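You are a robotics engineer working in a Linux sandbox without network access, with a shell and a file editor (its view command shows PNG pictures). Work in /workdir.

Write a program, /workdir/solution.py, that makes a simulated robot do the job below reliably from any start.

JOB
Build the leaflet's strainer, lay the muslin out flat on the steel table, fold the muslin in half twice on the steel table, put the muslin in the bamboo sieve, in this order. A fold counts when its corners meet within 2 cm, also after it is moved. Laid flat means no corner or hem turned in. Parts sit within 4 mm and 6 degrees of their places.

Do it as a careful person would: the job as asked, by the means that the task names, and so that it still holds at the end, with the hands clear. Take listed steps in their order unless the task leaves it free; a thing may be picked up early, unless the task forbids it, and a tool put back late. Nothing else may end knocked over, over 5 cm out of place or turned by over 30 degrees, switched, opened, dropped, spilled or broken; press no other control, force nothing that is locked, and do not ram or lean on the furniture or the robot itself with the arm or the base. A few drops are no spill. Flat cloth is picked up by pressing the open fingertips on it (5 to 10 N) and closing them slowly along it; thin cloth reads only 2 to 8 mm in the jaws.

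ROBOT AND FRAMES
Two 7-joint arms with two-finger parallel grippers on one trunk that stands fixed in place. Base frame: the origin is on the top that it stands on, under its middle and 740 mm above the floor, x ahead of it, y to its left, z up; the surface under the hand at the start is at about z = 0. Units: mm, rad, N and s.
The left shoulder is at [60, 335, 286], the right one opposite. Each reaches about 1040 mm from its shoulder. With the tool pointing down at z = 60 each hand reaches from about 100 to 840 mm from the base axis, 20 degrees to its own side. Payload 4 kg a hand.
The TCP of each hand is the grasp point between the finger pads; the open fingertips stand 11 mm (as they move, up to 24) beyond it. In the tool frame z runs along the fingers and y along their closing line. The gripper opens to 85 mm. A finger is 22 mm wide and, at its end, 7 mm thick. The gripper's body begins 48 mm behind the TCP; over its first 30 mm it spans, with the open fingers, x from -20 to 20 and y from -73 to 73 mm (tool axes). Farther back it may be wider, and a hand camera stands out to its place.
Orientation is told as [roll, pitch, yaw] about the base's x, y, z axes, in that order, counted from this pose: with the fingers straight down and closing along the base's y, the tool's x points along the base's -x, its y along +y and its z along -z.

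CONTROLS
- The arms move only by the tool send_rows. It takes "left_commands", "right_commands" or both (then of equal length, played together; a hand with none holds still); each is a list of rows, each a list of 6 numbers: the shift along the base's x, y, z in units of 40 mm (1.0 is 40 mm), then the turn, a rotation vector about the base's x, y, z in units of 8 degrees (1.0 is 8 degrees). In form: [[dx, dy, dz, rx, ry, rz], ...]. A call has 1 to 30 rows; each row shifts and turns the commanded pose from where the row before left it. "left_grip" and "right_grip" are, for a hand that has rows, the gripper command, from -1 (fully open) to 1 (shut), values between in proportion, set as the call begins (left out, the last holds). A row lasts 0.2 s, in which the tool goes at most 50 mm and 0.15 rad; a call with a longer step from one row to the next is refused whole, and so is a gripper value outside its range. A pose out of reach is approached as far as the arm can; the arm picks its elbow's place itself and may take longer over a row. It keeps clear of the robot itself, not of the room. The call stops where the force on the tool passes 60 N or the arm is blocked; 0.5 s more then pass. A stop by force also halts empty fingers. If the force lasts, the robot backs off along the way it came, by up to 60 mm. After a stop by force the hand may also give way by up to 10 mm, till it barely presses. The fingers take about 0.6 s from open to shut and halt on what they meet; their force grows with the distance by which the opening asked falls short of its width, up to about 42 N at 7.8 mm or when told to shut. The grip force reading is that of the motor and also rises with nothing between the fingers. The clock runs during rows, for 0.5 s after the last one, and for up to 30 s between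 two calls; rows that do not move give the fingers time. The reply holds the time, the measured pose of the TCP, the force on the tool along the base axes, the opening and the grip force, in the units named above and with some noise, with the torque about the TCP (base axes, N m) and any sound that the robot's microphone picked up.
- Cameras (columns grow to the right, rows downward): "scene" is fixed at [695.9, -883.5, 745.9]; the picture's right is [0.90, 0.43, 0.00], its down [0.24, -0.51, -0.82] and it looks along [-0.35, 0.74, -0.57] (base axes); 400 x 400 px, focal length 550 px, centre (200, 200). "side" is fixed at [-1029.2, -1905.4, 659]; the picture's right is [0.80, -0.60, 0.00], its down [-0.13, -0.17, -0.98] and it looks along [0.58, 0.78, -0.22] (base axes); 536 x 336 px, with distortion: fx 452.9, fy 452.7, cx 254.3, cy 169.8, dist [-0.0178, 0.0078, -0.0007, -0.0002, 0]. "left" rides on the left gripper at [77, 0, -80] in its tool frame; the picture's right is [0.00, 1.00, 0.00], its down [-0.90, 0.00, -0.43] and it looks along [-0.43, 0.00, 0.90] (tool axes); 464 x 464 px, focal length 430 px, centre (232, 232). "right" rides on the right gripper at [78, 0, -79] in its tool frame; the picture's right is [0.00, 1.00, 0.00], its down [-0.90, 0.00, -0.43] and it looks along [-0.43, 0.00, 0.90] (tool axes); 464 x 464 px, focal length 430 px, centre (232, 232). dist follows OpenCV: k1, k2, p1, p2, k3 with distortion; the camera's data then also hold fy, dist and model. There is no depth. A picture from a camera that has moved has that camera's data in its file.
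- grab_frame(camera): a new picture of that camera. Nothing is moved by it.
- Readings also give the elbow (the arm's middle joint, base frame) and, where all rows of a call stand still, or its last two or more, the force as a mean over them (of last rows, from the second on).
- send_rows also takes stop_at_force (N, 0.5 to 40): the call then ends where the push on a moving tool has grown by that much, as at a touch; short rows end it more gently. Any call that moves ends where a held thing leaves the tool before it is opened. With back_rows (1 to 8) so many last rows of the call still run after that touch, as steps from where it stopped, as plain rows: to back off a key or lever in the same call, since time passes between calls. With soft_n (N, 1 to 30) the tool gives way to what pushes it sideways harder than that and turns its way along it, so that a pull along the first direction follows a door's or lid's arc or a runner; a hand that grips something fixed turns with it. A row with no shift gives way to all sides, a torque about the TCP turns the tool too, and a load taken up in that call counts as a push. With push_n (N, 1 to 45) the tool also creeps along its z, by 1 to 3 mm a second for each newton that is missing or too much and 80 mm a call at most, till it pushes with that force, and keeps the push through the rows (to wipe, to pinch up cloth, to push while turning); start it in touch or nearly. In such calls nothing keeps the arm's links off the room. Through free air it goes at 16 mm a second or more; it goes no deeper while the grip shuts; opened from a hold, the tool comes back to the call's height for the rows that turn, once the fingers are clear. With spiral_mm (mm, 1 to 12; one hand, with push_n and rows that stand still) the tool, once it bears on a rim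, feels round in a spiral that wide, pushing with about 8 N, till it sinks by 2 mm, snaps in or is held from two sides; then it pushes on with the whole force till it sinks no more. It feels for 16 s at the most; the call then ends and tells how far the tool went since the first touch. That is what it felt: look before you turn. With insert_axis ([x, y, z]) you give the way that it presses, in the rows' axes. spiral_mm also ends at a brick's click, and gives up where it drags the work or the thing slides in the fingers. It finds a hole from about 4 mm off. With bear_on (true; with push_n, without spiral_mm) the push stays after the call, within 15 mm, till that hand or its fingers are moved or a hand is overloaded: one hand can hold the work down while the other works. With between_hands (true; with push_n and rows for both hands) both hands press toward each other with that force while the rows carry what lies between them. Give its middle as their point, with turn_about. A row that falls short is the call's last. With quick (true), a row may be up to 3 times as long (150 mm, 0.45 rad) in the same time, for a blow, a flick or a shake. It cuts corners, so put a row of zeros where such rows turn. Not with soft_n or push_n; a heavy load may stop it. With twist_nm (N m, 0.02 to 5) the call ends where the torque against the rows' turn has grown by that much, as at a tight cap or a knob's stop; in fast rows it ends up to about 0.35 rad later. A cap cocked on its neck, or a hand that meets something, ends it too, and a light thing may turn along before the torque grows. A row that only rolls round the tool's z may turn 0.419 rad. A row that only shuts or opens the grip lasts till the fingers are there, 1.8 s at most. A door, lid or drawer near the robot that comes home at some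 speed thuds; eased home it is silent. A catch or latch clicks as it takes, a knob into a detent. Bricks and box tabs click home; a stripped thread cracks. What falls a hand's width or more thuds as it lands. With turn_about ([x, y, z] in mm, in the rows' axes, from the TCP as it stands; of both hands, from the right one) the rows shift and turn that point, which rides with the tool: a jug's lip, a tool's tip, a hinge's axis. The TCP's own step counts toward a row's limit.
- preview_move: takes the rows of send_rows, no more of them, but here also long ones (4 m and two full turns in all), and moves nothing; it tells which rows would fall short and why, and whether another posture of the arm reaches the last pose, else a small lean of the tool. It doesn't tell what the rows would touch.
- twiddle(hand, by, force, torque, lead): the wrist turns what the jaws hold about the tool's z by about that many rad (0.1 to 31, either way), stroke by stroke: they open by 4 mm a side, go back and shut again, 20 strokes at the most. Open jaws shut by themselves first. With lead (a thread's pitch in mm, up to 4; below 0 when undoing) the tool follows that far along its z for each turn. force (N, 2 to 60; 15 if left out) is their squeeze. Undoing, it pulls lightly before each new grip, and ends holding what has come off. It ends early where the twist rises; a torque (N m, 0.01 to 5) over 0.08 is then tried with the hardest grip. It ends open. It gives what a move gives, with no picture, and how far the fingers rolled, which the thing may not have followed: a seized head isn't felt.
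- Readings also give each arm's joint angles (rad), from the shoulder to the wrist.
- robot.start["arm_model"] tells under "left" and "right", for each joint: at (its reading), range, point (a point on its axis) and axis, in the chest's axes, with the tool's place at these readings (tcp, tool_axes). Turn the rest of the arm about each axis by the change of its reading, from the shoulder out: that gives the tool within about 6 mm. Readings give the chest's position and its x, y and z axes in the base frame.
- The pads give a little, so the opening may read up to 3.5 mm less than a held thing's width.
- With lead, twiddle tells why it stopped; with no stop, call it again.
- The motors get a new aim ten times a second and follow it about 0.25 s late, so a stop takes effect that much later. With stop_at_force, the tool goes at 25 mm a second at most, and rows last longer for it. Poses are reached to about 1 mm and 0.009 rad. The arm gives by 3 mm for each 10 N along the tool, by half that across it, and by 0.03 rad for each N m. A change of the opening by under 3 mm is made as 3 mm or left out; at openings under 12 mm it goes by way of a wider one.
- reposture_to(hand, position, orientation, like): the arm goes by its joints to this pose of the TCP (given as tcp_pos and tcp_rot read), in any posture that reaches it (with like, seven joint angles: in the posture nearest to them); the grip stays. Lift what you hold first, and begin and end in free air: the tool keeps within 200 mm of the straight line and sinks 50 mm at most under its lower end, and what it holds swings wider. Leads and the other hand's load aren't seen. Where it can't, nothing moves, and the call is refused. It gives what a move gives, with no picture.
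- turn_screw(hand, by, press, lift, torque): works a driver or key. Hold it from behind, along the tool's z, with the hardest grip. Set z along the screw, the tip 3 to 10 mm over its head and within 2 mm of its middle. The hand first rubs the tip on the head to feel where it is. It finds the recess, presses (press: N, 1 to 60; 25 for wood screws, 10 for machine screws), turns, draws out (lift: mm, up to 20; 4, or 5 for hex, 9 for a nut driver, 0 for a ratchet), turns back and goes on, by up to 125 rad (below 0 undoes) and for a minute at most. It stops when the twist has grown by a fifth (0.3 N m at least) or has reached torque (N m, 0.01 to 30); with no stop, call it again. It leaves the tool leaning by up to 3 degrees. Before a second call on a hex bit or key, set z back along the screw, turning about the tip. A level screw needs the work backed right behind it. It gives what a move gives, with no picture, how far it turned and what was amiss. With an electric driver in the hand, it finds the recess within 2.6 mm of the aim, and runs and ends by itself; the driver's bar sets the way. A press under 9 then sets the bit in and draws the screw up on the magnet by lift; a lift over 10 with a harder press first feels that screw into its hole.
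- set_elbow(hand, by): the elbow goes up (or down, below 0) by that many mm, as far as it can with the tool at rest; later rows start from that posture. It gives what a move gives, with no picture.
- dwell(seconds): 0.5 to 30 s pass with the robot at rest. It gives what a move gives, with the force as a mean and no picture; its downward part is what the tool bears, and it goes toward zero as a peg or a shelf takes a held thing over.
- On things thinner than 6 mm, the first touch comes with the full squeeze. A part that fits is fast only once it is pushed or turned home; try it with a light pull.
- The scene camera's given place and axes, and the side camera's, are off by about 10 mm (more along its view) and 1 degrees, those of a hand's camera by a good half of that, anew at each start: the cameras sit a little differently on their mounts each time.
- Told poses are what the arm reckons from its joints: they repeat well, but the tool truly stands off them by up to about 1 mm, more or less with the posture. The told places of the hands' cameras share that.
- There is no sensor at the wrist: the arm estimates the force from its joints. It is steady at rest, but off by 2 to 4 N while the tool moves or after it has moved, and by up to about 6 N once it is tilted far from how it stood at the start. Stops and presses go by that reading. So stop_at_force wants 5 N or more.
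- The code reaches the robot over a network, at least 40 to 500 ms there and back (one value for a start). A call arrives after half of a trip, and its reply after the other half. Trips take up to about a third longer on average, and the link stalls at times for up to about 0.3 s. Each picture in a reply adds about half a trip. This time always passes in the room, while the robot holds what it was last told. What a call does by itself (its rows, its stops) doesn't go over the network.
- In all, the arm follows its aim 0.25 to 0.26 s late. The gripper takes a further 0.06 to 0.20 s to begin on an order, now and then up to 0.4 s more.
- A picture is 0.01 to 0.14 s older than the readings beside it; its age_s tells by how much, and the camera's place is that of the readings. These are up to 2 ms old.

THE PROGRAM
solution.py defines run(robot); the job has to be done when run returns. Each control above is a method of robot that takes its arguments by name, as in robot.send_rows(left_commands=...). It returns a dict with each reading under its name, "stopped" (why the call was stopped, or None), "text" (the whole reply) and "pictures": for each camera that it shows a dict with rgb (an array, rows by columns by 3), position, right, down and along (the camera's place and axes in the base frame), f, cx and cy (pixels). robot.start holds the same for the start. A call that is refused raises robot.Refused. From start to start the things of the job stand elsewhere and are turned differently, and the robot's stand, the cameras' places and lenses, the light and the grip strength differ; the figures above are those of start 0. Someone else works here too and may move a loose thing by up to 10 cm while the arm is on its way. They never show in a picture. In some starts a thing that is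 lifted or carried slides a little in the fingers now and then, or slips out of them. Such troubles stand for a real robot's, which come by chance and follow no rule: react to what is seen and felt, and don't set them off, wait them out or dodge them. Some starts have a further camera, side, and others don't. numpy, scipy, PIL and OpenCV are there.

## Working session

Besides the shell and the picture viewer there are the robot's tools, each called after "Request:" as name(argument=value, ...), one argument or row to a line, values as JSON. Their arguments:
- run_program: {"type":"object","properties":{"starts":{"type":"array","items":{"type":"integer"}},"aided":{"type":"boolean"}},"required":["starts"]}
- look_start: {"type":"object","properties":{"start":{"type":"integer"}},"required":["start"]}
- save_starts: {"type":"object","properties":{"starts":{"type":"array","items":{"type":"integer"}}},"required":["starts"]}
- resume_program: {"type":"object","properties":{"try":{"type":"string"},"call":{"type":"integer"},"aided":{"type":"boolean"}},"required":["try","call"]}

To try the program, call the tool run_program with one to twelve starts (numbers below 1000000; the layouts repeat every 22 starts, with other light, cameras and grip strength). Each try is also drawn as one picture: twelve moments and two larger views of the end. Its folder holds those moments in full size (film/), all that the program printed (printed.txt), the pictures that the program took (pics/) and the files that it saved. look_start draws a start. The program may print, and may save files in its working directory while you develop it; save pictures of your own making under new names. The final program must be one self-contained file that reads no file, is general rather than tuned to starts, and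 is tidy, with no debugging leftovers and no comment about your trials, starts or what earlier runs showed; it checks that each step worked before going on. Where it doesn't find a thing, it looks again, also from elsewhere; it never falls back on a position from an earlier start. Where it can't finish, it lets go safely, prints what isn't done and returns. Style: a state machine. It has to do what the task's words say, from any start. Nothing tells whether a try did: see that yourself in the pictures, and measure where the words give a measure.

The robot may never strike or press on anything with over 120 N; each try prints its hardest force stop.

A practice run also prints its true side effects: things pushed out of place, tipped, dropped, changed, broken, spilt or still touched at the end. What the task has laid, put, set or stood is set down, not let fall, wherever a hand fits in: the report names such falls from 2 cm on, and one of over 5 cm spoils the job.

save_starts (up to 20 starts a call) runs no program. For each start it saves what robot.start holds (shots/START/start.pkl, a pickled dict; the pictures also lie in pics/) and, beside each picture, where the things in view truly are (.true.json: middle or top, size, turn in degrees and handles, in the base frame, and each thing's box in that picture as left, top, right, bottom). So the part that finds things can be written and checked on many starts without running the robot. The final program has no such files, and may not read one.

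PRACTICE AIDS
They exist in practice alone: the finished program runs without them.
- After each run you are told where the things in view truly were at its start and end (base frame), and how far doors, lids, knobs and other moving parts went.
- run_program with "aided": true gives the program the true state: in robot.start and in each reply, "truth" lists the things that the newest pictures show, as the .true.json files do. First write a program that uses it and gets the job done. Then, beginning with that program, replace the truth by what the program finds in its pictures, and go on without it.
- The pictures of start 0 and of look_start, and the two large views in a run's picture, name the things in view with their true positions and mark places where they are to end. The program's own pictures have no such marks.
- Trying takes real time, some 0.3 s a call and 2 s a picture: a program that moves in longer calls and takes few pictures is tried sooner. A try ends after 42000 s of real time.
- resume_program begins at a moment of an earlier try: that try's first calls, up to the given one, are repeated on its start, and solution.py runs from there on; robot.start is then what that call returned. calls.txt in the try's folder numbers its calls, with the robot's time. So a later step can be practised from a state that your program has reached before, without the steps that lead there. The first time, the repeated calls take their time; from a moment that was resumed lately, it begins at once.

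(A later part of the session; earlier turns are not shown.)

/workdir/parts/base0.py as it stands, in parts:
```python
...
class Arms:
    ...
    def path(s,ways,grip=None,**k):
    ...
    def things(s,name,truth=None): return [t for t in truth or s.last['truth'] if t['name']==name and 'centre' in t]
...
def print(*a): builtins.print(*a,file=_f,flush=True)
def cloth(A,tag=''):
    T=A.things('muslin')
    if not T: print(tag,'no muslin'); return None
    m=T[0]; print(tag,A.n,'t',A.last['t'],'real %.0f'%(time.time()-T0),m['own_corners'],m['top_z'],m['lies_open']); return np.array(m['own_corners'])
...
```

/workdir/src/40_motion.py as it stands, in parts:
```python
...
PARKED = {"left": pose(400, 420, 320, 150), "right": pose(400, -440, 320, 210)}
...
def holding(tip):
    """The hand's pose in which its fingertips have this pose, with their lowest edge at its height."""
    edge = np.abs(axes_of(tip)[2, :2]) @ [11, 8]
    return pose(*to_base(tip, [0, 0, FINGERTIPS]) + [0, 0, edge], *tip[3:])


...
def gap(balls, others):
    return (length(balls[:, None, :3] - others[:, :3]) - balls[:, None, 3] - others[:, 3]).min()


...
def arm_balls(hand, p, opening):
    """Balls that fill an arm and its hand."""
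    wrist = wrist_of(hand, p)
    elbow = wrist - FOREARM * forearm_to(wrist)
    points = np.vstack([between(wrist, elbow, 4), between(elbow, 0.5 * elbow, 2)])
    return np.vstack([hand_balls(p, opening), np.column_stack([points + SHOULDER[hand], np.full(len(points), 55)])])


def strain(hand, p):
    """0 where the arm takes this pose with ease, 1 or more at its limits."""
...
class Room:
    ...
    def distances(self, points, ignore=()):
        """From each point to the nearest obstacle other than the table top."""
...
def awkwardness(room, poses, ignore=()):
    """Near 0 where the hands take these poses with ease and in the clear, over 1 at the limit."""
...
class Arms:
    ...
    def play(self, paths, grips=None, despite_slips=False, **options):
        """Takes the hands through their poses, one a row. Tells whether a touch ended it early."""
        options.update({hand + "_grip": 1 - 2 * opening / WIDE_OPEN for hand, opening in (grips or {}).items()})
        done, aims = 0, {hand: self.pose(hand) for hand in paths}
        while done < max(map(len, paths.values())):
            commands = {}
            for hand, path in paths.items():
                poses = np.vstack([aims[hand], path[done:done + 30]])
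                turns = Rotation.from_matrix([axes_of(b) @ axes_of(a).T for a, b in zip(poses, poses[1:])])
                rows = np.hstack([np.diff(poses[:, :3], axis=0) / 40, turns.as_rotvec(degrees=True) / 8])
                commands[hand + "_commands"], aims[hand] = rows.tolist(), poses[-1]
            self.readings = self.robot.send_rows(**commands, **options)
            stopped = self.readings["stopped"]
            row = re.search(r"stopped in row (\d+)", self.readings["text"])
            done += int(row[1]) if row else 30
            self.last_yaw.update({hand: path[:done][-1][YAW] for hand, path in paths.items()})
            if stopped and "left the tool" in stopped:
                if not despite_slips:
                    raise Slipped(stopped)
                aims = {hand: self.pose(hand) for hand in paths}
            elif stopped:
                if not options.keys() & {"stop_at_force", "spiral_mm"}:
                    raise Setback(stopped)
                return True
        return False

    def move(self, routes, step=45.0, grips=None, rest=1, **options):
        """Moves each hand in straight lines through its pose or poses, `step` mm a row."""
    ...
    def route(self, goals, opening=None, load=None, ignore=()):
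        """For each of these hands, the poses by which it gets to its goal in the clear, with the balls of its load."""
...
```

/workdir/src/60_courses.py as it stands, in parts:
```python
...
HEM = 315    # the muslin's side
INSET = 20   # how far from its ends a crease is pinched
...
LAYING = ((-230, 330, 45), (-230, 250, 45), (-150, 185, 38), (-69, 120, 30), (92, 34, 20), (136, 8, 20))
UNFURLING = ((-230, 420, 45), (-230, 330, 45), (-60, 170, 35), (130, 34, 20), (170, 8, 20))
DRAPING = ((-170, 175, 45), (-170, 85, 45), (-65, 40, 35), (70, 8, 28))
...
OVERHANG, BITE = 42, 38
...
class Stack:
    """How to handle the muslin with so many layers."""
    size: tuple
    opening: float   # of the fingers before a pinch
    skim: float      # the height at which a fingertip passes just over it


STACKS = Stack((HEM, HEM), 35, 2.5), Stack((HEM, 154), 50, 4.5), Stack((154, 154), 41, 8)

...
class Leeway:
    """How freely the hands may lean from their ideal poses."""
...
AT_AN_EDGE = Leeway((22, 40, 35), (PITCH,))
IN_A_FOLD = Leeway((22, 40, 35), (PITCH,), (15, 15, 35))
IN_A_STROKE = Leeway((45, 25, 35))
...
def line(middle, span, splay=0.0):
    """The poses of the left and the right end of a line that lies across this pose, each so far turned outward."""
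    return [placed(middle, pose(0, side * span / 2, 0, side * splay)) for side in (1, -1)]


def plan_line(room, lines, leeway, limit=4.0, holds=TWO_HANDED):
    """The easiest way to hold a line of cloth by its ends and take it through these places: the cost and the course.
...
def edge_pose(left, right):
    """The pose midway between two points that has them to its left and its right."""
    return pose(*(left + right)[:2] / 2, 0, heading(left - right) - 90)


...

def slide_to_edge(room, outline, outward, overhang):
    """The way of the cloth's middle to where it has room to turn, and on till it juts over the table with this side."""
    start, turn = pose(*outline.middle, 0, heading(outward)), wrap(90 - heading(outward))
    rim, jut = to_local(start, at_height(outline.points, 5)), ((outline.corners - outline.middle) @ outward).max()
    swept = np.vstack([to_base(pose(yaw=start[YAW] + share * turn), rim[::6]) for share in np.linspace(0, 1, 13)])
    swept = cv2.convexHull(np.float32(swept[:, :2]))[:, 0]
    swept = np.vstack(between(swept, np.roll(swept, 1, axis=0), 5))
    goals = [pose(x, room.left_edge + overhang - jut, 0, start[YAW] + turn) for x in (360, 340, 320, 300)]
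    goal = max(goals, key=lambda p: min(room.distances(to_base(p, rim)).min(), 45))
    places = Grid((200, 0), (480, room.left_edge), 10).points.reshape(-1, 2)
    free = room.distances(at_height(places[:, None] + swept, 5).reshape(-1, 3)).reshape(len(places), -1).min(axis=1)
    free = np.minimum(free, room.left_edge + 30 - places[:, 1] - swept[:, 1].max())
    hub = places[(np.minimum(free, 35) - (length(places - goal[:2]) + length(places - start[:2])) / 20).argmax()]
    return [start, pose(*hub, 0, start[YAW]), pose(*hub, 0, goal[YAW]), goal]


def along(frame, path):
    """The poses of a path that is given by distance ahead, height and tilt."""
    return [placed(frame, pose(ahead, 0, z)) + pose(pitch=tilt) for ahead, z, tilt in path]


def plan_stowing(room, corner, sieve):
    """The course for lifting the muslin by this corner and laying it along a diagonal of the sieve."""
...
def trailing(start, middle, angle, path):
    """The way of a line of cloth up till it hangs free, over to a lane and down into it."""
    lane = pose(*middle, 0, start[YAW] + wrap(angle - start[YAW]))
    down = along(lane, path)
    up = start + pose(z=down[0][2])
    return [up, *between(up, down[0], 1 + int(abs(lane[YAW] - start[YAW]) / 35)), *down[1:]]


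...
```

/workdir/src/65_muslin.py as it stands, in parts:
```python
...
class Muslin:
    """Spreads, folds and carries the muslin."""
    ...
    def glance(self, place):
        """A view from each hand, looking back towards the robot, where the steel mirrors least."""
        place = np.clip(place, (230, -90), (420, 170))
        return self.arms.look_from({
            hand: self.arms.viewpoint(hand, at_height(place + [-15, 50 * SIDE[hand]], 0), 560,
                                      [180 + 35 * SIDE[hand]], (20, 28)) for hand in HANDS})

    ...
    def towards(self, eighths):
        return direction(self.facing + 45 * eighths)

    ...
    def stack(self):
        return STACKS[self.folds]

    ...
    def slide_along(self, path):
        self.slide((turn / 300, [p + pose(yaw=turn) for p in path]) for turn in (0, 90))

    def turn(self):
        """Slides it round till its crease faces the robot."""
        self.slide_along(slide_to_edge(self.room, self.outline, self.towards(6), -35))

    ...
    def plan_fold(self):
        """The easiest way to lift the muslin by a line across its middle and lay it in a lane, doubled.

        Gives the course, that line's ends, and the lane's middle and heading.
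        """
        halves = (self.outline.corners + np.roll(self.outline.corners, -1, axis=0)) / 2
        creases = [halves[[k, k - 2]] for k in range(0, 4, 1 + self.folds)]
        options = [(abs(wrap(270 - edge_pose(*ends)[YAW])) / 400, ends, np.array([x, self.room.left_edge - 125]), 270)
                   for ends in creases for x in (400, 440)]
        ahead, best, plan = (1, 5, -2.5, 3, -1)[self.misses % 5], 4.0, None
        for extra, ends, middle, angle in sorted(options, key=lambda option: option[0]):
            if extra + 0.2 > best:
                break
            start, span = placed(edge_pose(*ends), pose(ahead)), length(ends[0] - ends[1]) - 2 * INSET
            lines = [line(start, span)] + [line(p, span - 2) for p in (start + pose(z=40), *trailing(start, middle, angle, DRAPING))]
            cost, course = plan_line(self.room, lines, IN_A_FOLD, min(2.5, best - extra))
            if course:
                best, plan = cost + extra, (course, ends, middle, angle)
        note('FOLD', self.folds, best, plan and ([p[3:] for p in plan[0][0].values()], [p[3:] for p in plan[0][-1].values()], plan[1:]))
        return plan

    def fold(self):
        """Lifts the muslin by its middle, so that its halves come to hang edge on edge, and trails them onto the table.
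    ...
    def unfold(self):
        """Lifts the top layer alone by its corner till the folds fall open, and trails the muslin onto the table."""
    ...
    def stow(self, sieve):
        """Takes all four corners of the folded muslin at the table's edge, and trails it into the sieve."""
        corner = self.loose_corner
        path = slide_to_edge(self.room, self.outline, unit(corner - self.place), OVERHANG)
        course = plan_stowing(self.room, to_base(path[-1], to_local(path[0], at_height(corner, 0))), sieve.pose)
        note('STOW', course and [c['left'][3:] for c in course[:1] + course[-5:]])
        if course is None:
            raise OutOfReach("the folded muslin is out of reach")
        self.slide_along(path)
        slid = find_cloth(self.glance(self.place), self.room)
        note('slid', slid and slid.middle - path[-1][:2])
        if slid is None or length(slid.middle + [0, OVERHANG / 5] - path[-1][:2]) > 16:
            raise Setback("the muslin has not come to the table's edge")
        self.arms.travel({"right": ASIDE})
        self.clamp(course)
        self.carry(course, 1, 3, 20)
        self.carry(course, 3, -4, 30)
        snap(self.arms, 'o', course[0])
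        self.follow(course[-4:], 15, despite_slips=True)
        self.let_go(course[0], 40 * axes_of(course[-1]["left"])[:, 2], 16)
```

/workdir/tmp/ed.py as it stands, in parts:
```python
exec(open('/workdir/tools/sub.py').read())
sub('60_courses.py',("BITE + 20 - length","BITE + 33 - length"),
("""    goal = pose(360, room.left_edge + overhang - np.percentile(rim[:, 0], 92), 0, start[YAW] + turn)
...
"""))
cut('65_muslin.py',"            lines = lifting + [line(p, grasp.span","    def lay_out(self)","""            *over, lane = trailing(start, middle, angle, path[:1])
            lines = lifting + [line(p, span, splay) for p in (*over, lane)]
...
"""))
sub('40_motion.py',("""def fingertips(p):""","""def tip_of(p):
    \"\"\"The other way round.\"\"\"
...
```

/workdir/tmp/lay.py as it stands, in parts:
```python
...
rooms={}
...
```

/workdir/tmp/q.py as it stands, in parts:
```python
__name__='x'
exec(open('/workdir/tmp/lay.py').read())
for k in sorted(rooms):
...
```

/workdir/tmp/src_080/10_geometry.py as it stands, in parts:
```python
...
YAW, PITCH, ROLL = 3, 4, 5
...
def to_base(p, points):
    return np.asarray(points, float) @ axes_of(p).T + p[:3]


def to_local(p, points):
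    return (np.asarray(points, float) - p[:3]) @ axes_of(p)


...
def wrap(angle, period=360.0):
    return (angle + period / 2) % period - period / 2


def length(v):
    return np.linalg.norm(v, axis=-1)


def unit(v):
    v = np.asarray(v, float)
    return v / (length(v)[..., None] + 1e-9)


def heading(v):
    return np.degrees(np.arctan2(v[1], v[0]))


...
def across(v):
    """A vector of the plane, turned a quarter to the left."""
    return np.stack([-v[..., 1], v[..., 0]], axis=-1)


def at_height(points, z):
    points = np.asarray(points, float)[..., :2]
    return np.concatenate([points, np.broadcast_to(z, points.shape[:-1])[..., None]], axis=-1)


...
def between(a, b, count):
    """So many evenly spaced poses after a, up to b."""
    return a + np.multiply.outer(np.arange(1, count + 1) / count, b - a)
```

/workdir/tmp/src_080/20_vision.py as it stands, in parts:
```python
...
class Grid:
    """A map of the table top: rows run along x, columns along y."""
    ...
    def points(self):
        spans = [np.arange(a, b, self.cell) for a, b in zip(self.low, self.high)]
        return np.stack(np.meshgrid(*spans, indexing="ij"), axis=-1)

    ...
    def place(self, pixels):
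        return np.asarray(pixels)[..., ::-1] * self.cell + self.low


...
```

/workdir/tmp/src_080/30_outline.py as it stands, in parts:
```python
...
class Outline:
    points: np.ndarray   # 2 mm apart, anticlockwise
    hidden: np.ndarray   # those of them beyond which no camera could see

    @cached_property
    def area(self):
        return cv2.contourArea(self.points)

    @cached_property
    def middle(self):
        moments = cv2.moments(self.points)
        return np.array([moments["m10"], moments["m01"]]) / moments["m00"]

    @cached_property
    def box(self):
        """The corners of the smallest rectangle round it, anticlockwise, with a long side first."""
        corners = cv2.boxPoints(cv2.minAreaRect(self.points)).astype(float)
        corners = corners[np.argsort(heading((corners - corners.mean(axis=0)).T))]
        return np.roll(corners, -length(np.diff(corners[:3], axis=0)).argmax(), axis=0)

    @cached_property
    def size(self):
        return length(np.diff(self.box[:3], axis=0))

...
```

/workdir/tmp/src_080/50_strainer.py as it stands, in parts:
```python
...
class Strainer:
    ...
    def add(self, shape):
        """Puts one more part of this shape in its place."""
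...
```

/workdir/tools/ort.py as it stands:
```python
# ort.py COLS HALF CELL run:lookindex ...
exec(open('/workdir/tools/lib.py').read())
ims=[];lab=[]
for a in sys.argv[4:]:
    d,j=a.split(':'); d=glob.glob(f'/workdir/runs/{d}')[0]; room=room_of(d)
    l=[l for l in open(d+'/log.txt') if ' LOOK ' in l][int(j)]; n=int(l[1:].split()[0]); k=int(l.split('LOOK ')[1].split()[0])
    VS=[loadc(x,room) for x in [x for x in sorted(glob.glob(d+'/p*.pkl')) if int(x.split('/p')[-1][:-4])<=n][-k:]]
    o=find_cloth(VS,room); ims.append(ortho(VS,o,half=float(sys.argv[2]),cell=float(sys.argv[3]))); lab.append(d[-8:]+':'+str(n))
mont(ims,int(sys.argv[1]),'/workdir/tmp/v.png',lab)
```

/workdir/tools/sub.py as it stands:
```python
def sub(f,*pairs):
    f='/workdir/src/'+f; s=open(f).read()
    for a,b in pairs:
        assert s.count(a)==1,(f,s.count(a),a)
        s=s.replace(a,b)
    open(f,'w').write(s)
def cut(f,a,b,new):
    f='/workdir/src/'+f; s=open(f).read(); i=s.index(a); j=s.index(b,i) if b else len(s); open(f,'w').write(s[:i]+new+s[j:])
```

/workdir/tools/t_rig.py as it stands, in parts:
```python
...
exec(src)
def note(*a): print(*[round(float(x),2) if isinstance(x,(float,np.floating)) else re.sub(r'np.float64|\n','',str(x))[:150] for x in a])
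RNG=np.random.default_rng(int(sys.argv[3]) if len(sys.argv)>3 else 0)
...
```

View /workdir/tmp/v.png

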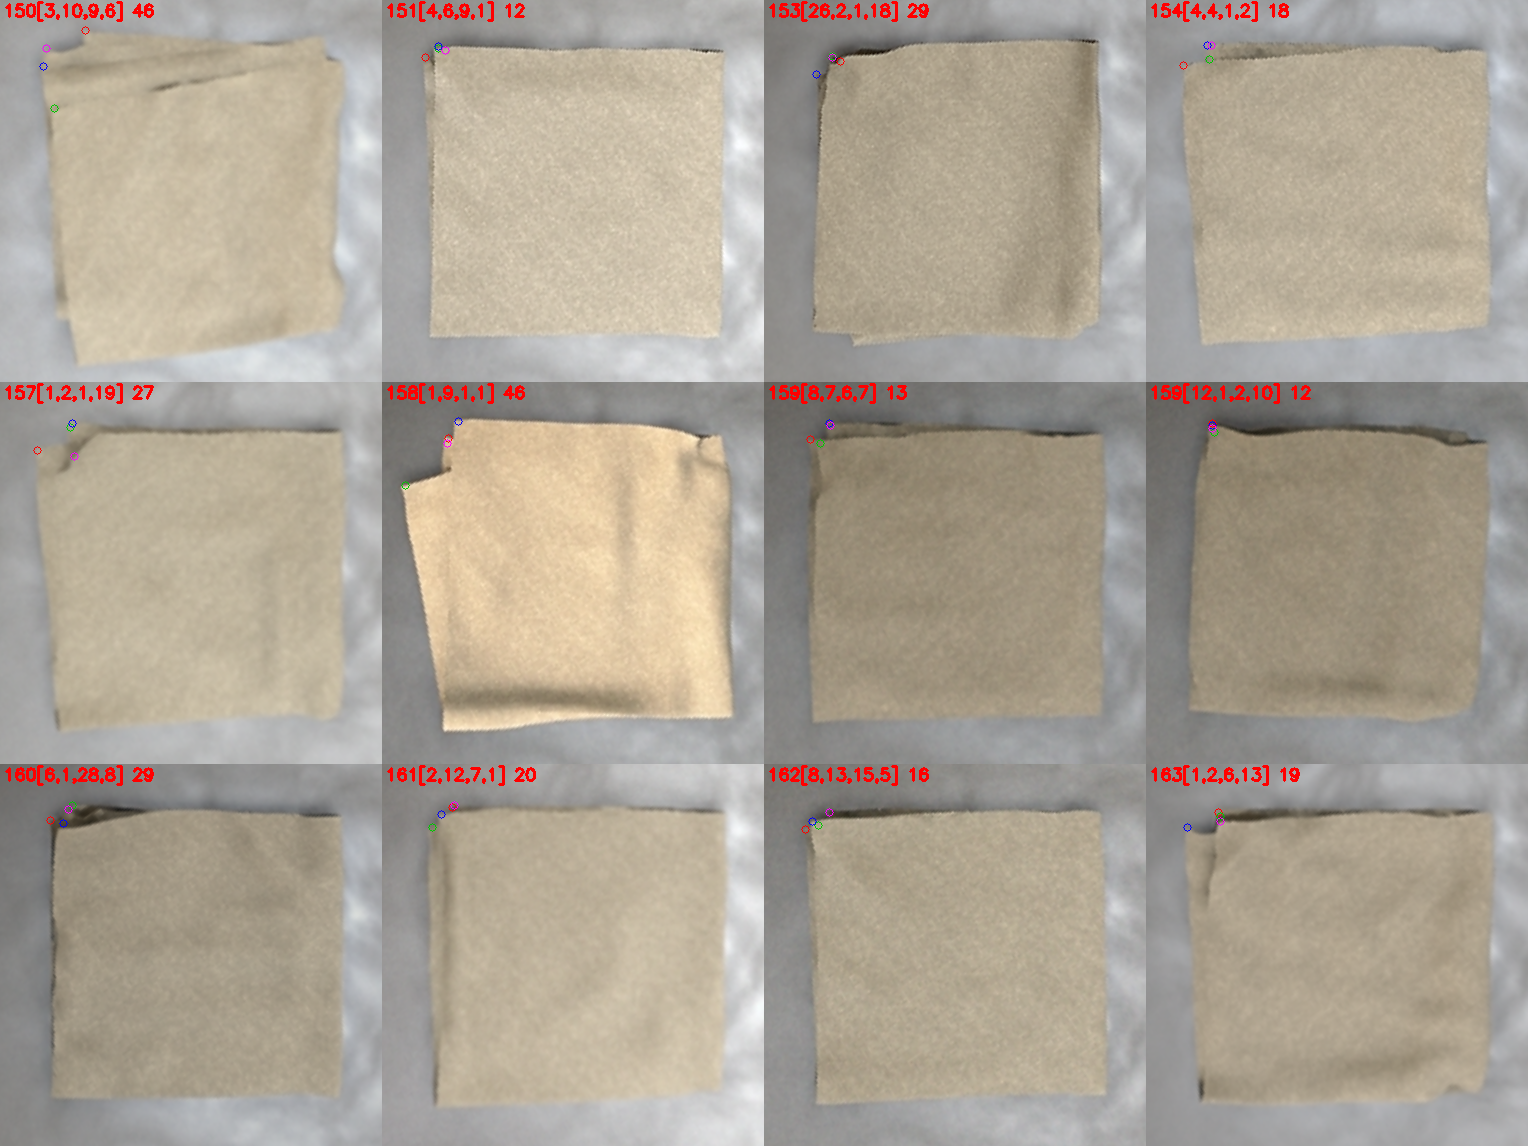

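```bash
cd /workdir; grep -c LOOK runs/088_start{158,164,154}/log.txt; python3 tools/ort.py 6 210 1.6 '088_start158:7' '088_start158:8' '088_start158:9' '088_start158:10' '088_start158:11' '088_start164:1' '088_start164:2' '088_start164:3' '088_start164:4' '088_start164:6' '088_start164:7' '088_start164:8' '088_start154:6' '088_start154:8' '088_start154:9' '088_start154:10' '088_start154:11' '088_start160:2' '088_start160:3' '088_start160:4' '088_start160:5' '088_start156:2' '088_start156:4' '088_start156:5'; grep -h "PAIR\|pinched\|stretch" runs/088_start158/log.txt | tail -15 | cut -c1-60
```

```text
runs/088_start158/log.txt:12
runs/088_start164/log.txt:11
runs/088_start154/log.txt:14
[249 t584 r1632] PAIR [(1.96), (2.32), (2.71)]
[253 t598 r1702] pinched [2.0, 2.7] [([ 1.8, -3.2]), ([0., 9
[256 t606 r1801] stretch 287 117.4 [2.0, 2.0]
[263 t618 r1885] PAIR [(1.61), (3.5), (3.89)]
[267 t628 r1925] pinched [2.0, 2.3] [([0. , 3.3]), ([-1.1, -
[270 t635 r2004] stretch 287 261.38 [2.3, 2.0]
[278 t652 r2084] PAIR [(2.46), (3.11), (3.64)]
[282 t667 r2142] pinched [1.6, 2.3] [([-0.3, -1. ]), ([0.8, 
[285 t675 r2212] stretch 287 278.18 [1.6, 2.3]
[292 t689 r2281] PAIR [(3.02), (3.21), (3.7)]
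[296 t700 r2319] pinched [2.0, 2.7] [([ 1. , -1.6]), ([2.5, 
[299 t706 r2387] stretch 287 181.54 [2.0, 2.3]
[306 t718 r2455] PAIR [(1.17), (1.94), (2.2)]
[312 t736 r2506] pinched [1.2, 2.0] [([-8.5,  2.2]), ([10.1,
[315 t743 r2573] stretch 287 287.34 [2.0, 1.2]
```

View /workdir/tmp/v.png

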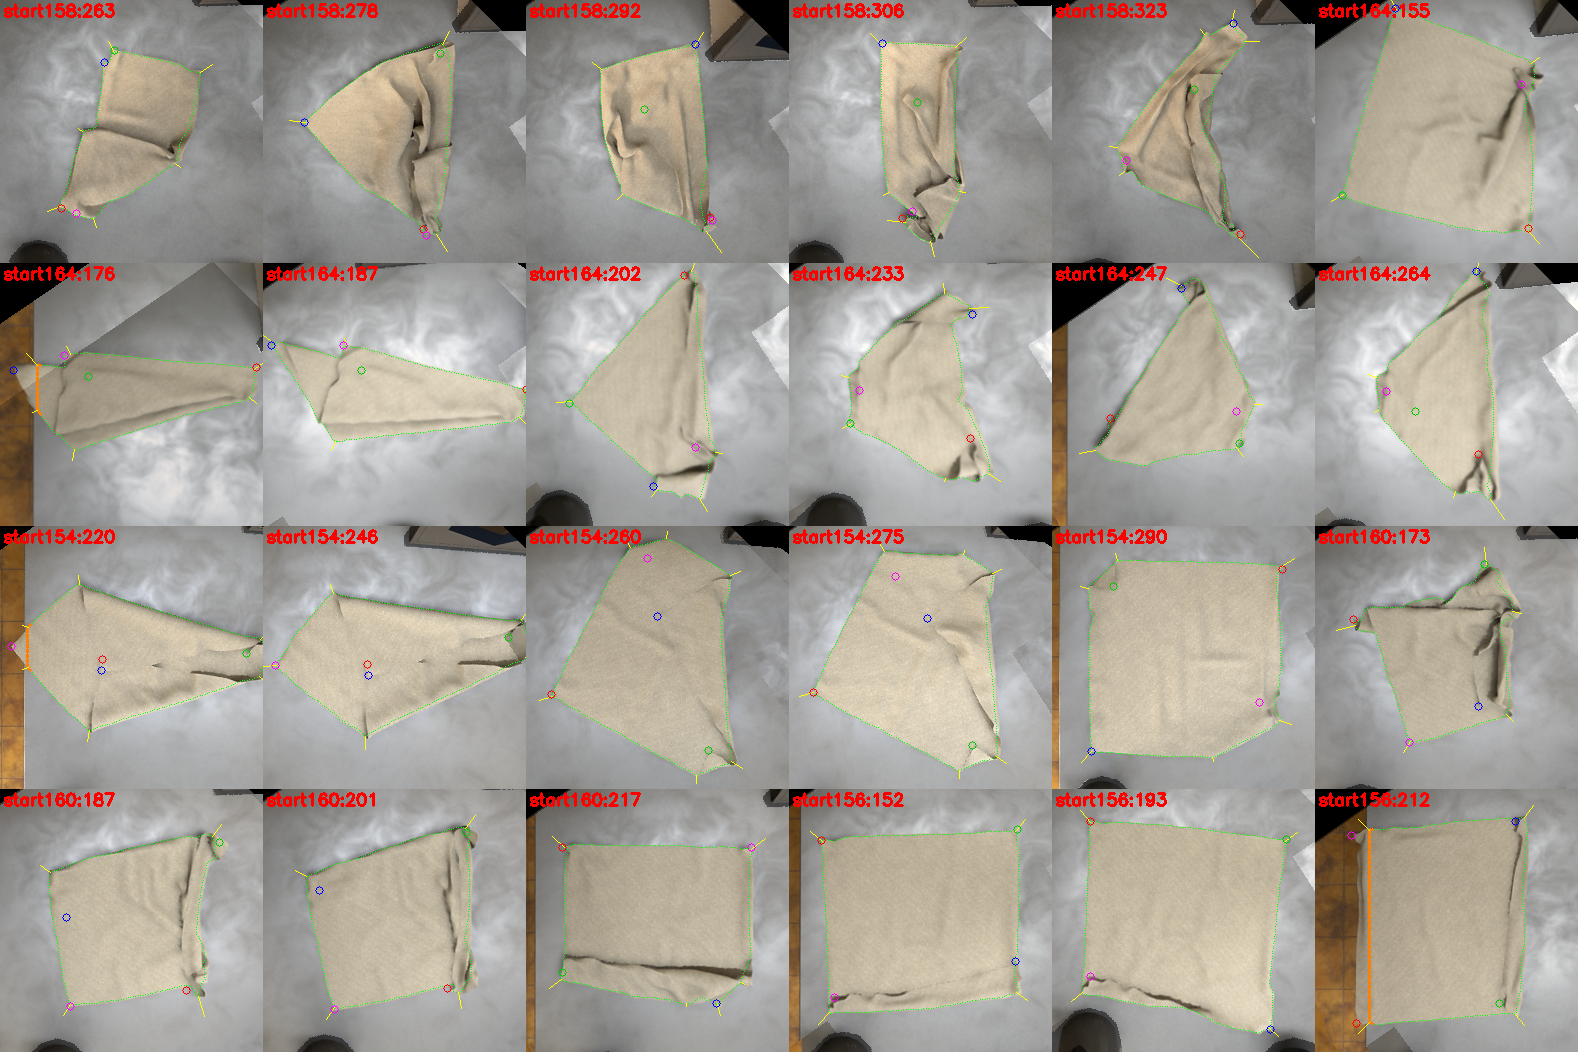

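```bash
cd /workdir; cp -r src tmp/src_088; cat > tmp/e.py <<'E'
exec(open('/workdir/tools/sub.py').read())
sub('30_outline.py',('''    @cached_property
    def tips(self):''','''    @cached_property
    def extremes(self):
        """How far it reaches out at each corner, along both sides: hems may bow inward between these points."""
        axes = unit(np.diff(self.box[:3], axis=0))
        places = []
        for corner, dent in zip(self.corners, self.dents):
            ways = axes * np.sign(axes @ (corner - self.middle))[:, None]
            places.append((self.points[length(self.points - corner) < dent + 18] @ ways.T).max(axis=0) @ ways)
        return np.array(places)

    @cached_property
    def tips(self):'''))
sub('60_courses.py',('''def slide_to_edge(''','''def creases_of(outline, folds):
    """The ends of the lines that halve the cloth. Where it lies skewed, they are turned to share out the miss."""
    corners = outline.corners if folds else outline.extremes
    halves = (corners + np.roll(corners, -1, axis=0)) / 2
    for k in range(0, 4, 1 + folds):
        way = unit(halves[k - 1] - halves[k - 3])
        skew = (halves[k] - halves[k - 2]) @ way
        yield halves[[k, k - 2]] - np.outer((1, -1), 0.15 * skew * way)


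def slide_to_edge('''),
('''    skim: float      # the height at which a fingertip passes just over it
''','''    skim: float      # the height at which a fingertip passes just over it
    lead: tuple = ()   # how far ahead of its halving line it is pinched at each end, since the upper half creeps as it lands
'''),
('Stack((HEM, HEM), 35, 2.5), Stack((HEM, 154), 50, 4.5)','Stack((HEM, HEM), 35, 2.5, (1.2, 1.8)), Stack((HEM, 154), 50, 4.5, (-2, 1))'),
('(-60, 170, 35), (130, 34, 20), (170, 8, 20))','(-60, 190, 35), (175, 34, 20), (215, 8, 20))'))
cut('65_muslin.py','        halves = (self.outline.corners + np.roll','            cost, course = plan_line(self.room, lines, IN_A_FOLD','''        options = [(abs(wrap(270 - edge_pose(*ends)[YAW])) / 400 + abs(x - 400) / 500, ends, np.array([x, self.room.left_edge - 125]), 270)
                   for ends in creases_of(self.outline, self.folds) for x in range(310, 431, 30)]
        lead, best, plan = np.add(self.stack.lead, (0, 3, -3, 1.5, -1.5)[self.misses % 5]), 4.0, None
        for extra, ends, middle, angle in sorted(options, key=lambda option: option[0]):
            if extra + 0.2 > best:
                break
            start = edge_pose(*ends + np.outer(lead, across(unit(ends[1] - ends[0]))))
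            span = length(ends[0] - ends[1]) - 2 * INSET
            lines = [line(start, span)] + [line(p, span - 2) for p in (start + pose(z=40), *trailing(start, middle, angle, DRAPING))]
''')
sub('40_motion.py',('''                aims = {hand: self.pose(hand) for hand in paths}
            elif''','''                aims = {hand: self.pose(hand) for hand in paths}
                paths = {hand: [*between(aims[hand], path[:done][-1], 3), *path[done:]] for hand, path in paths.items()}
                done = 0
            elif'''))
E
python3 tmp/e.py
cat > tmp/chain.py <<'E'
__name__='x'
exec(open('/workdir/tmp/lay.py').read())
V=dict(flip=0,edge=.5,on=1); out=[]
def note(*a):
    if a[0] in('FOLD',): out.append(f'F{a[2]:.2f}')
    if a[0] in('SLIDE','UNFOLD'): out.append(f'{a[0][0]}{a[1]:.2f}')
def snap(*a): pass
def rect(c,size,yaw=0):
    K=np.array([(-1,-1),(1,-1),(1,1),(-1,1),(-1,-1)])*np.array(size)/2
    P=np.vstack([between(a,b,int(length(b-a)/2)) for a,b in zip(K,K[1:])])
    return Outline(np.float32(to_base(pose(*c,0,yaw),at_height(P,0))[:,:2]),[])
class FA(Arms):
    def __init__(s,room): s.room=room; s.P=dict(PARKED); s.readings={'stopped':None}
    def pose(s,h): return s.P[h].copy()
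    def opening(s,h): return 2
    def force(s,h): return np.zeros(3)
    def play(s,paths,*a,**k): s.P.update({h:p[-1] for h,p in paths.items()}); return False
    def travel(s,goals,opening=None): s.move(s.route(goals,opening))
    def look(s,h): return None
def put(M,size,yaw=1): M.outline=rect(M.place,size,yaw); out.append(str(M.place.round().astype(int).tolist()))
if len(sys.argv)>1:
  for k in eval(sys.argv[1]):
    room=rooms[k]; M=Muslin(FA(room),room); M.check_edges=lambda *a:None; out=[]; t=time.time(); M.facing=270
    try:
        put(M,(312,312)); M.fold(); put(M,(312,155)); M.turn(); put(M,(155,312)); M.fold(); put(M,(155,155))
        corner=M.loose_corner; path=slide_to_edge(room,M.outline,unit(corner-M.place),OVERHANG)
        out.append('stow' if plan_stowing(room,to_base(path[-1],to_local(path[0],at_height(corner,0))),room.things[2].pose) else 'NOSTOW')
        M.unfold(); M.slide_along(path)
    except Setback as e: out.append(str(e))
    print(k,*out,round(time.time()-t),flush=True)
E
(python3 tmp/chain.py 1,0,2,3,4,5,6,7,8,9,10 > tmp/a.txt &  python3 tmp/chain.py 20,11,12,13,14,15,16,17,18,19,21 > tmp/b.txt; wait); cat tmp/a.txt tmp/b.txt
```

```text
1 [290, 299] F0.74 [310, 374] S0.06 [315, 312] F1.83 [340, 374] stow U-0.70 S0.01 there is no clear way for the hands 13
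0 [330, 200] F0.02 [400, 275] S0.00 [360, 208] F0.21 [400, 275] stow U-1.56 S0.00 there is no clear way for the hands 5
2 [310, 197] F0.24 [400, 272] S0.00 [360, 205] F0.20 [400, 272] stow U-1.51 S0.00 there is no clear way for the hands 6
3 [290, 200] F0.25 [340, 275] S0.00 [360, 208] F0.33 [340, 275] stow U-0.98 S0.00 there is no clear way for the hands 8
4 [310, 248] F0.11 [400, 323] S0.00 [360, 256] F0.49 [400, 323] stow U-1.22 S0.00 there is no clear way for the hands 7
5 [310, 248] F0.11 [400, 323] S0.00 [360, 256] F0.49 [400, 323] stow U-1.12 S0.00 there is no clear way for the hands 8
6 [310, 248] F0.11 [400, 323] S0.00 [360, 256] F0.49 [400, 323] stow U-1.52 S0.00 there is no clear way for the hands 6
7 [310, 248] F0.17 [370, 323] S0.00 [360, 256] F0.49 [400, 323] stow U-1.41 S0.00 there is no clear way for the hands 7
8 [310, 251] F0.13 [400, 326] S0.00 [360, 259] F1.30 [400, 326] stow U-1.43 S0.00 6
9 [330, 200] F0.14 [400, 275] S0.00 [360, 208] F0.20 [400, 275] stow U-1.54 S0.00 there is no clear way for the hands 5
10 [290, 248] F0.08 [400, 323] S0.00 [360, 256] F0.49 [400, 323] stow U-0.98 S0.00 there is no clear way for the hands 6
20 [250, 140] F0.78 [310, 275] S0.00 [300, 208] F1.22 [310, 275] stow U2.48 S0.02 there is no clear way for the hands 13
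11 [330, 251] F0.07 [400, 326] S0.00 [360, 259] F1.30 [400, 326] stow U-1.48 S0.00 there is no clear way for the hands 9
12 [330, 248] F0.06 [400, 323] S0.00 [360, 256] F0.49 [400, 323] stow U-1.50 S0.00 6
13 [330, 248] F0.06 [400, 323] S0.00 [360, 256] F0.49 [400, 323] stow U-1.50 S0.00 6
14 [330, 251] F0.07 [400, 326] S0.00 [360, 259] F1.30 [400, 326] stow U-1.50 S0.00 there is no clear way for the hands 10
15 [310, 200] F0.02 [400, 275] S0.00 [360, 208] F0.21 [400, 275] stow U-1.50 S0.00 there is no clear way for the hands 5
16 [330, 248] F0.06 [400, 323] S0.00 [360, 256] F0.49 [400, 323] stow U-1.50 S0.00 6
17 [330, 248] F0.06 [400, 323] S0.00 [360, 256] F0.49 [400, 323] stow U-1.50 S0.00 6
18 [310, 200] F0.02 [400, 275] S0.00 [360, 208] F0.21 [400, 275] stow U-1.50 S0.00 there is no clear way for the hands 5
19 [310, 251] F0.13 [400, 326] S0.00 [360, 259] F1.30 [400, 326] stow U-1.22 S0.00 there is no clear way for the hands 8
21 [310, 248] F0.14 [370, 323] S0.00 [360, 256] F0.49 [400, 323] stow U-1.52 S0.00 there is no clear way for the hands 7
```

```bash
cd /workdir; cat > tmp/c2.py <<'E'
import sys; A=sys.argv[1:]; sys.argv=sys.argv[:1]
exec(open('/workdir/tmp/chain.py').read())
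for k in eval(A[0]):
    room=rooms[k]; M=Muslin(FA(room),room); M.check_edges=lambda *a:None; out=[]; M.facing=270
    put(M,(312,312)); M.fold(); put(M,(312,155)); M.turn(); put(M,(155,312)); c=M.plan_fold()[0]; print(k,out)
    for s in c: print(*[(p.round(),round(strain(h,p),2)) for h,p in s.items()],round(awkwardness(room,s),2),round(gap(*[arm_balls(h,p,36) for h,p in s.items()])))
    M.fold(); put(M,(155,155)); M.unfold(); print(M.arms.P)
    try: M.glance(M.place)
    except Setback as e: print(e)
E
python3 tmp/c2.py 1,8,4 | sed 's/array//g; s/np.float64//g'
```

```text
1 ['[290, 299]', 'F0.74', '[310, 374]', 'S0.06', '[315, 312]', 'F1.83']
(([377., 314.,  26., 182., -12.,   0.]), 0.0) (([253., 310.,  26., 362., -12.,   0.]), 0.0) 1.59 15
(([376., 317.,  66., 182., -12.,   6.]), 0.0) (([254., 305.,  67., 362., -12.,  12.]), 0.0) 0.0 34
(([376., 317., 201., 182., -12.,   6.]), 0.0) (([254., 302., 202., 362., -12.,  18.]), 0.0) 0.0 42
(([401., 531., 201., 180., -12., -33.]), 0.0) (([281., 524., 197., 360., -12.,  57.]), 0.0) 0.02 33
(([401., 531., 111., 180., -12., -33.]), 0.0) (([281., 524., 107., 360., -12.,  57.]), 0.0) 0.02 33
(([401., 430.,  67., 180., -12., -23.]), 0.0) (([280., 421.,  64., 360., -12.,  47.]), 0.0) 0.0 37
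(([401., 297.,  35., 180., -12., -16.]), 0.0) (([279., 291.,  34., 360., -12.,  34.]), 0.0) 0.0 35
{'left': ([290. ,  61.8, 133.3, 180. ,   0. , -20. ]), 'right': ([279.4, 270.6, 128.1, 360. , -12. ,  34. ])}
8 ['[310, 251]', 'F0.13', '[400, 326]', 'S0.00', '[360, 259]', 'F1.30']
(([422., 261.,  26.,   2.,  12.,   0.]), (0.95)) (([293., 257.,  26., 362., -24.,   0.]), 0.0) 0.99 32
(([422., 257.,  67.,   8.,  12.,  12.]), (0.49)) (([294., 252.,  67., 362., -24.,  12.]), 0.0) 0.1 31
(([420., 257., 201.,  14.,   6.,  12.]), (0.26)) (([294., 252., 202., 362., -24.,  12.]), 0.0) 0.57 22
(([465., 479., 198.,  18.,  12.,  51.]), (0.47)) (([338., 476., 198., 360., -24.,  57.]), 0.0) 0.14 30
(([465., 479., 108.,  18.,  12.,  51.]), (0.47)) (([337., 477., 109., 360., -24.,  51.]), 0.0) 0.05 34
(([463., 375.,  64.,  12.,  12.,  47.]), (0.29)) (([336., 375.,  66., 360., -24.,  41.]), 0.0) 0.05 31
(([463., 242.,  33.,  12.,  12.,  40.]), 0.0) (([335., 243.,  35., 360., -24.,  34.]), 0.0) 0.0 35
{'left': ([310. ,  16.2, 133.2, 180. ,   0. , -14. ]), 'right': ([335.4, 222.6, 128.7, 360. , -24. ,  34. ])}
4 ['[310, 248]', 'F0.11', '[400, 323]', 'S0.00', '[360, 256]', 'F0.49']
(([420., 258.,  25., 182.,  -6.,   0.]), 0.0) (([293., 254.,  26., 362., -24.,   0.]), 0.0) 0.06 44
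(([419., 261.,  66., 182.,  -6.,   6.]), 0.0) (([294., 253.,  66., 368., -24.,   0.]), 0.0) 0.0 34
(([419., 261., 201., 182.,  -6.,   6.]), 0.0) (([295., 249., 202., 374., -24.,   6.]), 0.0) 0.0 41
(([461., 480., 201., 180., -12., -33.]), 0.0) (([338., 475., 200., 366., -24.,  45.]), 0.0) 0.01 33
(([460., 478., 110., 180., -12., -39.]), 0.0) (([337., 476., 110., 360., -24.,  45.]), 0.0) 0.0 38
(([461., 376.,  67., 180., -12., -29.]), 0.0) (([336., 374.,  67., 360., -24.,  35.]), 0.0) 0.0 47
(([461., 244.,  35., 180., -12., -22.]), 0.0) (([335., 242.,  35., 360., -24.,  28.]), 0.0) 0.0 52
{'left': ([310. ,  10.8, 133.3, 180. ,   0. , -20. ]), 'right': ([334.9, 221.7, 129.3, 360. , -24. ,  28. ])}
```

```bash
cd /workdir; cat > tmp/e.py <<'E'
exec(open('/workdir/tools/sub.py').read())
cut('60_courses.py','def slide_to_edge(','def along(','''def slide_to(room, outline, outward, places, cost=lambda place: 0):
    """The way of the cloth's middle to where it has room to turn this side to the left, and on to the best of these places."""
    start, turn = pose(*outline.middle, 0, heading(outward)), wrap(90 - heading(outward))
    rim = to_local(start, at_height(outline.points, 5))
    goal = min((pose(*place, 0, start[YAW] + turn) for place in places),
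               key=lambda p: cost(p[:2]) + max(0, 1 - room.distances(to_base(p, rim)).min() / 45))
    swept = np.vstack([to_base(pose(yaw=start[YAW] + share * turn), rim[::6]) for share in np.linspace(0, 1, 13)])
    swept = cv2.convexHull(np.float32(swept[:, :2]))[:, 0]
    swept = np.vstack(between(swept, np.roll(swept, 1, axis=0), 5))
    hubs = Grid((200, 0), (480, room.left_edge), 10).points.reshape(-1, 2)
    free = room.distances(at_height(hubs[:, None] + swept, 5).reshape(-1, 3)).reshape(len(hubs), -1).min(axis=1)
    free = np.minimum(free, room.left_edge + 30 - hubs[:, 1] - swept[:, 1].max())
    hub = hubs[(np.minimum(free, 35) - (length(hubs - goal[:2]) + length(hubs - start[:2])) / 20).argmax()]
    return [start, pose(*hub, 0, start[YAW]), pose(*hub, 0, goal[YAW]), goal]


def slide_to_edge(room, outline, corner):
    """The way to where this corner juts over the table's edge."""
    y = room.left_edge + OVERHANG - length(corner - outline.middle)
    return slide_to(room, outline, corner - outline.middle, [(x, y) for x in (360, 340, 320, 300)])


def slide_to_hands(room, outline, outward):
    """The way to where the hands can come close together on the doubled cloth."""
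    def cost(place):
        ends = {"left": pose(60, 0, 0, 180, -12), "right": pose(-60, 0, 0, 360, -18)}
        return awkwardness(room, {hand: holding(pose(*place) + end) for hand, end in ends.items()}) + length(place - [360, 200]) / 1000

    return slide_to(room, outline, outward, Grid((260, 160), (390, room.left_edge - 185), 20).points.reshape(-1, 2), cost)


''')
sub('60_courses.py',('IN_A_FOLD = Leeway((22, 40, 35), (PITCH,), (15, 15, 35))','IN_A_FOLD = Leeway((22, 40, 35), (PITCH,), (4, 8, 12))'))
sub('65_muslin.py',('slide_to_edge(self.room, self.outline, self.towards(6), -35)','slide_to_hands(self.room, self.outline, self.towards(6))'),
('slide_to_edge(self.room, self.outline, unit(corner - self.place), OVERHANG)','slide_to_edge(self.room, self.outline, corner)'))
E
python3 tmp/e.py; sed -i 's/unit(corner-M.place),OVERHANG/corner/; s/M.unfold(); M.slide_along(path)/M.glance(M.place); M.unfold(); M.glance(M.place); M.slide_along(path)/' tmp/chain.py
python3 tmp/c2.py 1,8,20 | sed 's/array//g; s/np.float64//g'; python3 tmp/chain.py 0,3,7,10,19,21; grep -n "class Grid" -A22 src/20_vision.py
```

```text
1 ['[290, 299]', 'F1.09', '[310, 374]', 'S0.06', '[315, 225]', 'F0.71']
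(([377., 228.,  26., 182., -12.,   0.]), 0.0) (([250., 223.,  26., 362., -18.,   0.]), (0.01)) 0.21 45
(([376., 228.,  66., 182., -12.,   0.]), 0.0) (([251., 221.,  67., 362., -18.,   6.]), 0.0) 0.0 46
(([376., 230., 201., 182., -12.,   6.]), 0.0) (([251., 221., 202., 362., -18.,   6.]), 0.0) 0.03 33
(([400., 529., 200., 180., -12., -39.]), 0.0) (([279., 524., 197., 360., -18.,  57.]), 0.0) 0.09 30
(([400., 529., 110., 180., -12., -39.]), 0.0) (([279., 525., 109., 360., -18.,  51.]), 0.0) 0.15 28
(([401., 427.,  67., 180., -12., -29.]), 0.0) (([278., 423.,  66., 360., -18.,  41.]), 0.0) 0.0 35
(([401., 295.,  35., 180., -12., -22.]), 0.0) (([277., 291.,  35., 360., -18.,  34.]), 0.0) 0.0 40
{'left': ([290. ,  61.8, 133.3, 180. ,   0. , -20. ]), 'right': ([277.4, 270.6, 128.6, 360. , -18. ,  34. ])}
8 ['[310, 251]', 'F0.51', '[400, 326]', 'S0.00', '[360, 200]', 'F0.51']
(([425., 203.,  26., 182., -18.,   0.]), 0.0) (([298., 198.,  26., 362., -12.,   0.]), 0.0) 0.0 36
(([424., 205.,  67., 182., -18.,   6.]), 0.0) (([299., 198.,  66., 362., -12.,   0.]), 0.0) 0.03 32
(([421., 205., 201., 182., -12.,   6.]), 0.0) (([299., 198., 201., 362., -12.,   0.]), 0.0) 0.04 31
(([462., 481., 201., 180., -18., -39.]), 0.0) (([340., 479., 199., 360., -12.,  45.]), 0.0) 0.11 29
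(([462., 481., 111., 180., -18., -39.]), 0.0) (([340., 479., 109., 360., -12.,  45.]), 0.0) 0.09 30
(([463., 379.,  67., 180., -18., -29.]), 0.0) (([339., 377.,  66., 360., -12.,  35.]), 0.0) 0.0 36
(([463., 247.,  35., 180., -18., -22.]), 0.0) (([339., 245.,  35., 360., -12.,  28.]), 0.0) 0.0 40
{'left': ([310. ,  16.2, 133.2, 180. ,   0. , -14. ]), 'right': ([339.1, 224.7, 128.7, 360. , -12. ,  28. ])}
20 ['[250, 140]', 'F2.77', '[310, 275]', 'S0.00', '[320, 180]', 'F1.80']
(([377., 183.,  24., 182.,   0.,   0.]), 0.0) (([255., 178.,  26., 362., -18.,   0.]), 0.0) 0.7 20
(([379., 183.,  65., 182.,  -6.,   0.]), 0.0) (([256., 178.,  66., 362., -18.,   0.]), 0.0) 0.05 31
(([379., 183., 200., 182.,  -6.,   0.]), 0.0) (([256., 178., 201., 362., -18.,   0.]), 0.0) 0.05 31
(([398., 428., 199., 180.,  -6., -45.]), 0.0) (([278., 428., 200., 360., -18.,  45.]), 0.0) 1.16 16
(([400., 428., 109., 180., -12., -45.]), 0.0) (([278., 428., 110., 360., -18.,  45.]), 0.0) 0.28 25
(([401., 326.,  66., 180., -12., -35.]), 0.0) (([277., 326.,  66., 360., -18.,  35.]), 0.0) 0.01 33
(([397., 194.,  33., 180.,   0., -28.]), 0.0) (([275., 194.,  35., 360., -24.,  28.]), 0.0) 0.35 26
{'left': ([ 96.2, -31.2, 135. , -33. ,  30. ,   8. ]), 'right': ([274.9, 173.7, 129.3, 360. , -24. ,  28. ])}
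0 [330, 200] F0.25 [400, 275] S0.00 [360, 200] F0.51 [400, 275] stow U-1.56 S0.00 3
3 [290, 200] F0.45 [370, 275] S0.00 [360, 200] F0.54 [370, 275] stow U-1.06 S0.00 4
7 [310, 248] F0.63 [370, 323] S0.00 [360, 200] F0.48 [400, 323] stow U-1.41 S0.00 7
10 [290, 248] F0.23 [370, 323] S0.00 [360, 200] F0.47 [400, 323] stow U-0.98 S0.00 4
19 [310, 251] F0.51 [400, 326] S0.00 [340, 200] F0.58 [370, 326] stow U-1.21 S0.00 6
21 [310, 248] F0.48 [370, 323] S0.00 [360, 200] F0.47 [400, 323] stow U-1.52 S0.00 5
6:class Grid:
7-    """A map of the table top: rows run along x, columns along y."""
8-    low: tuple
9-    high: tuple
10-    cell: float
11-
12-    @cached_property
13-    def points(self):
14-        spans = [np.arange(a, b, self.cell) for a, b in zip(self.low, self.high)]
15-        return np.stack(np.meshgrid(*spans, indexing="ij"), axis=-1)
16-
17-    def pixel(self, points):
18-        return ((np.asarray(points)[..., :2] - self.low) / self.cell)[..., ::-1]
19-
20-    def place(self, pixels):
21-        return np.asarray(pixels)[..., ::-1] * self.cell + self.low
22-
23-
24-ROOM = Grid((-100, -620), (800, 700), 3.0)
25-
26-
27-def sample(image, pixels):
28-    """The image's values at an array (n, m, 2) of pixels, and 0 outside it."""
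```

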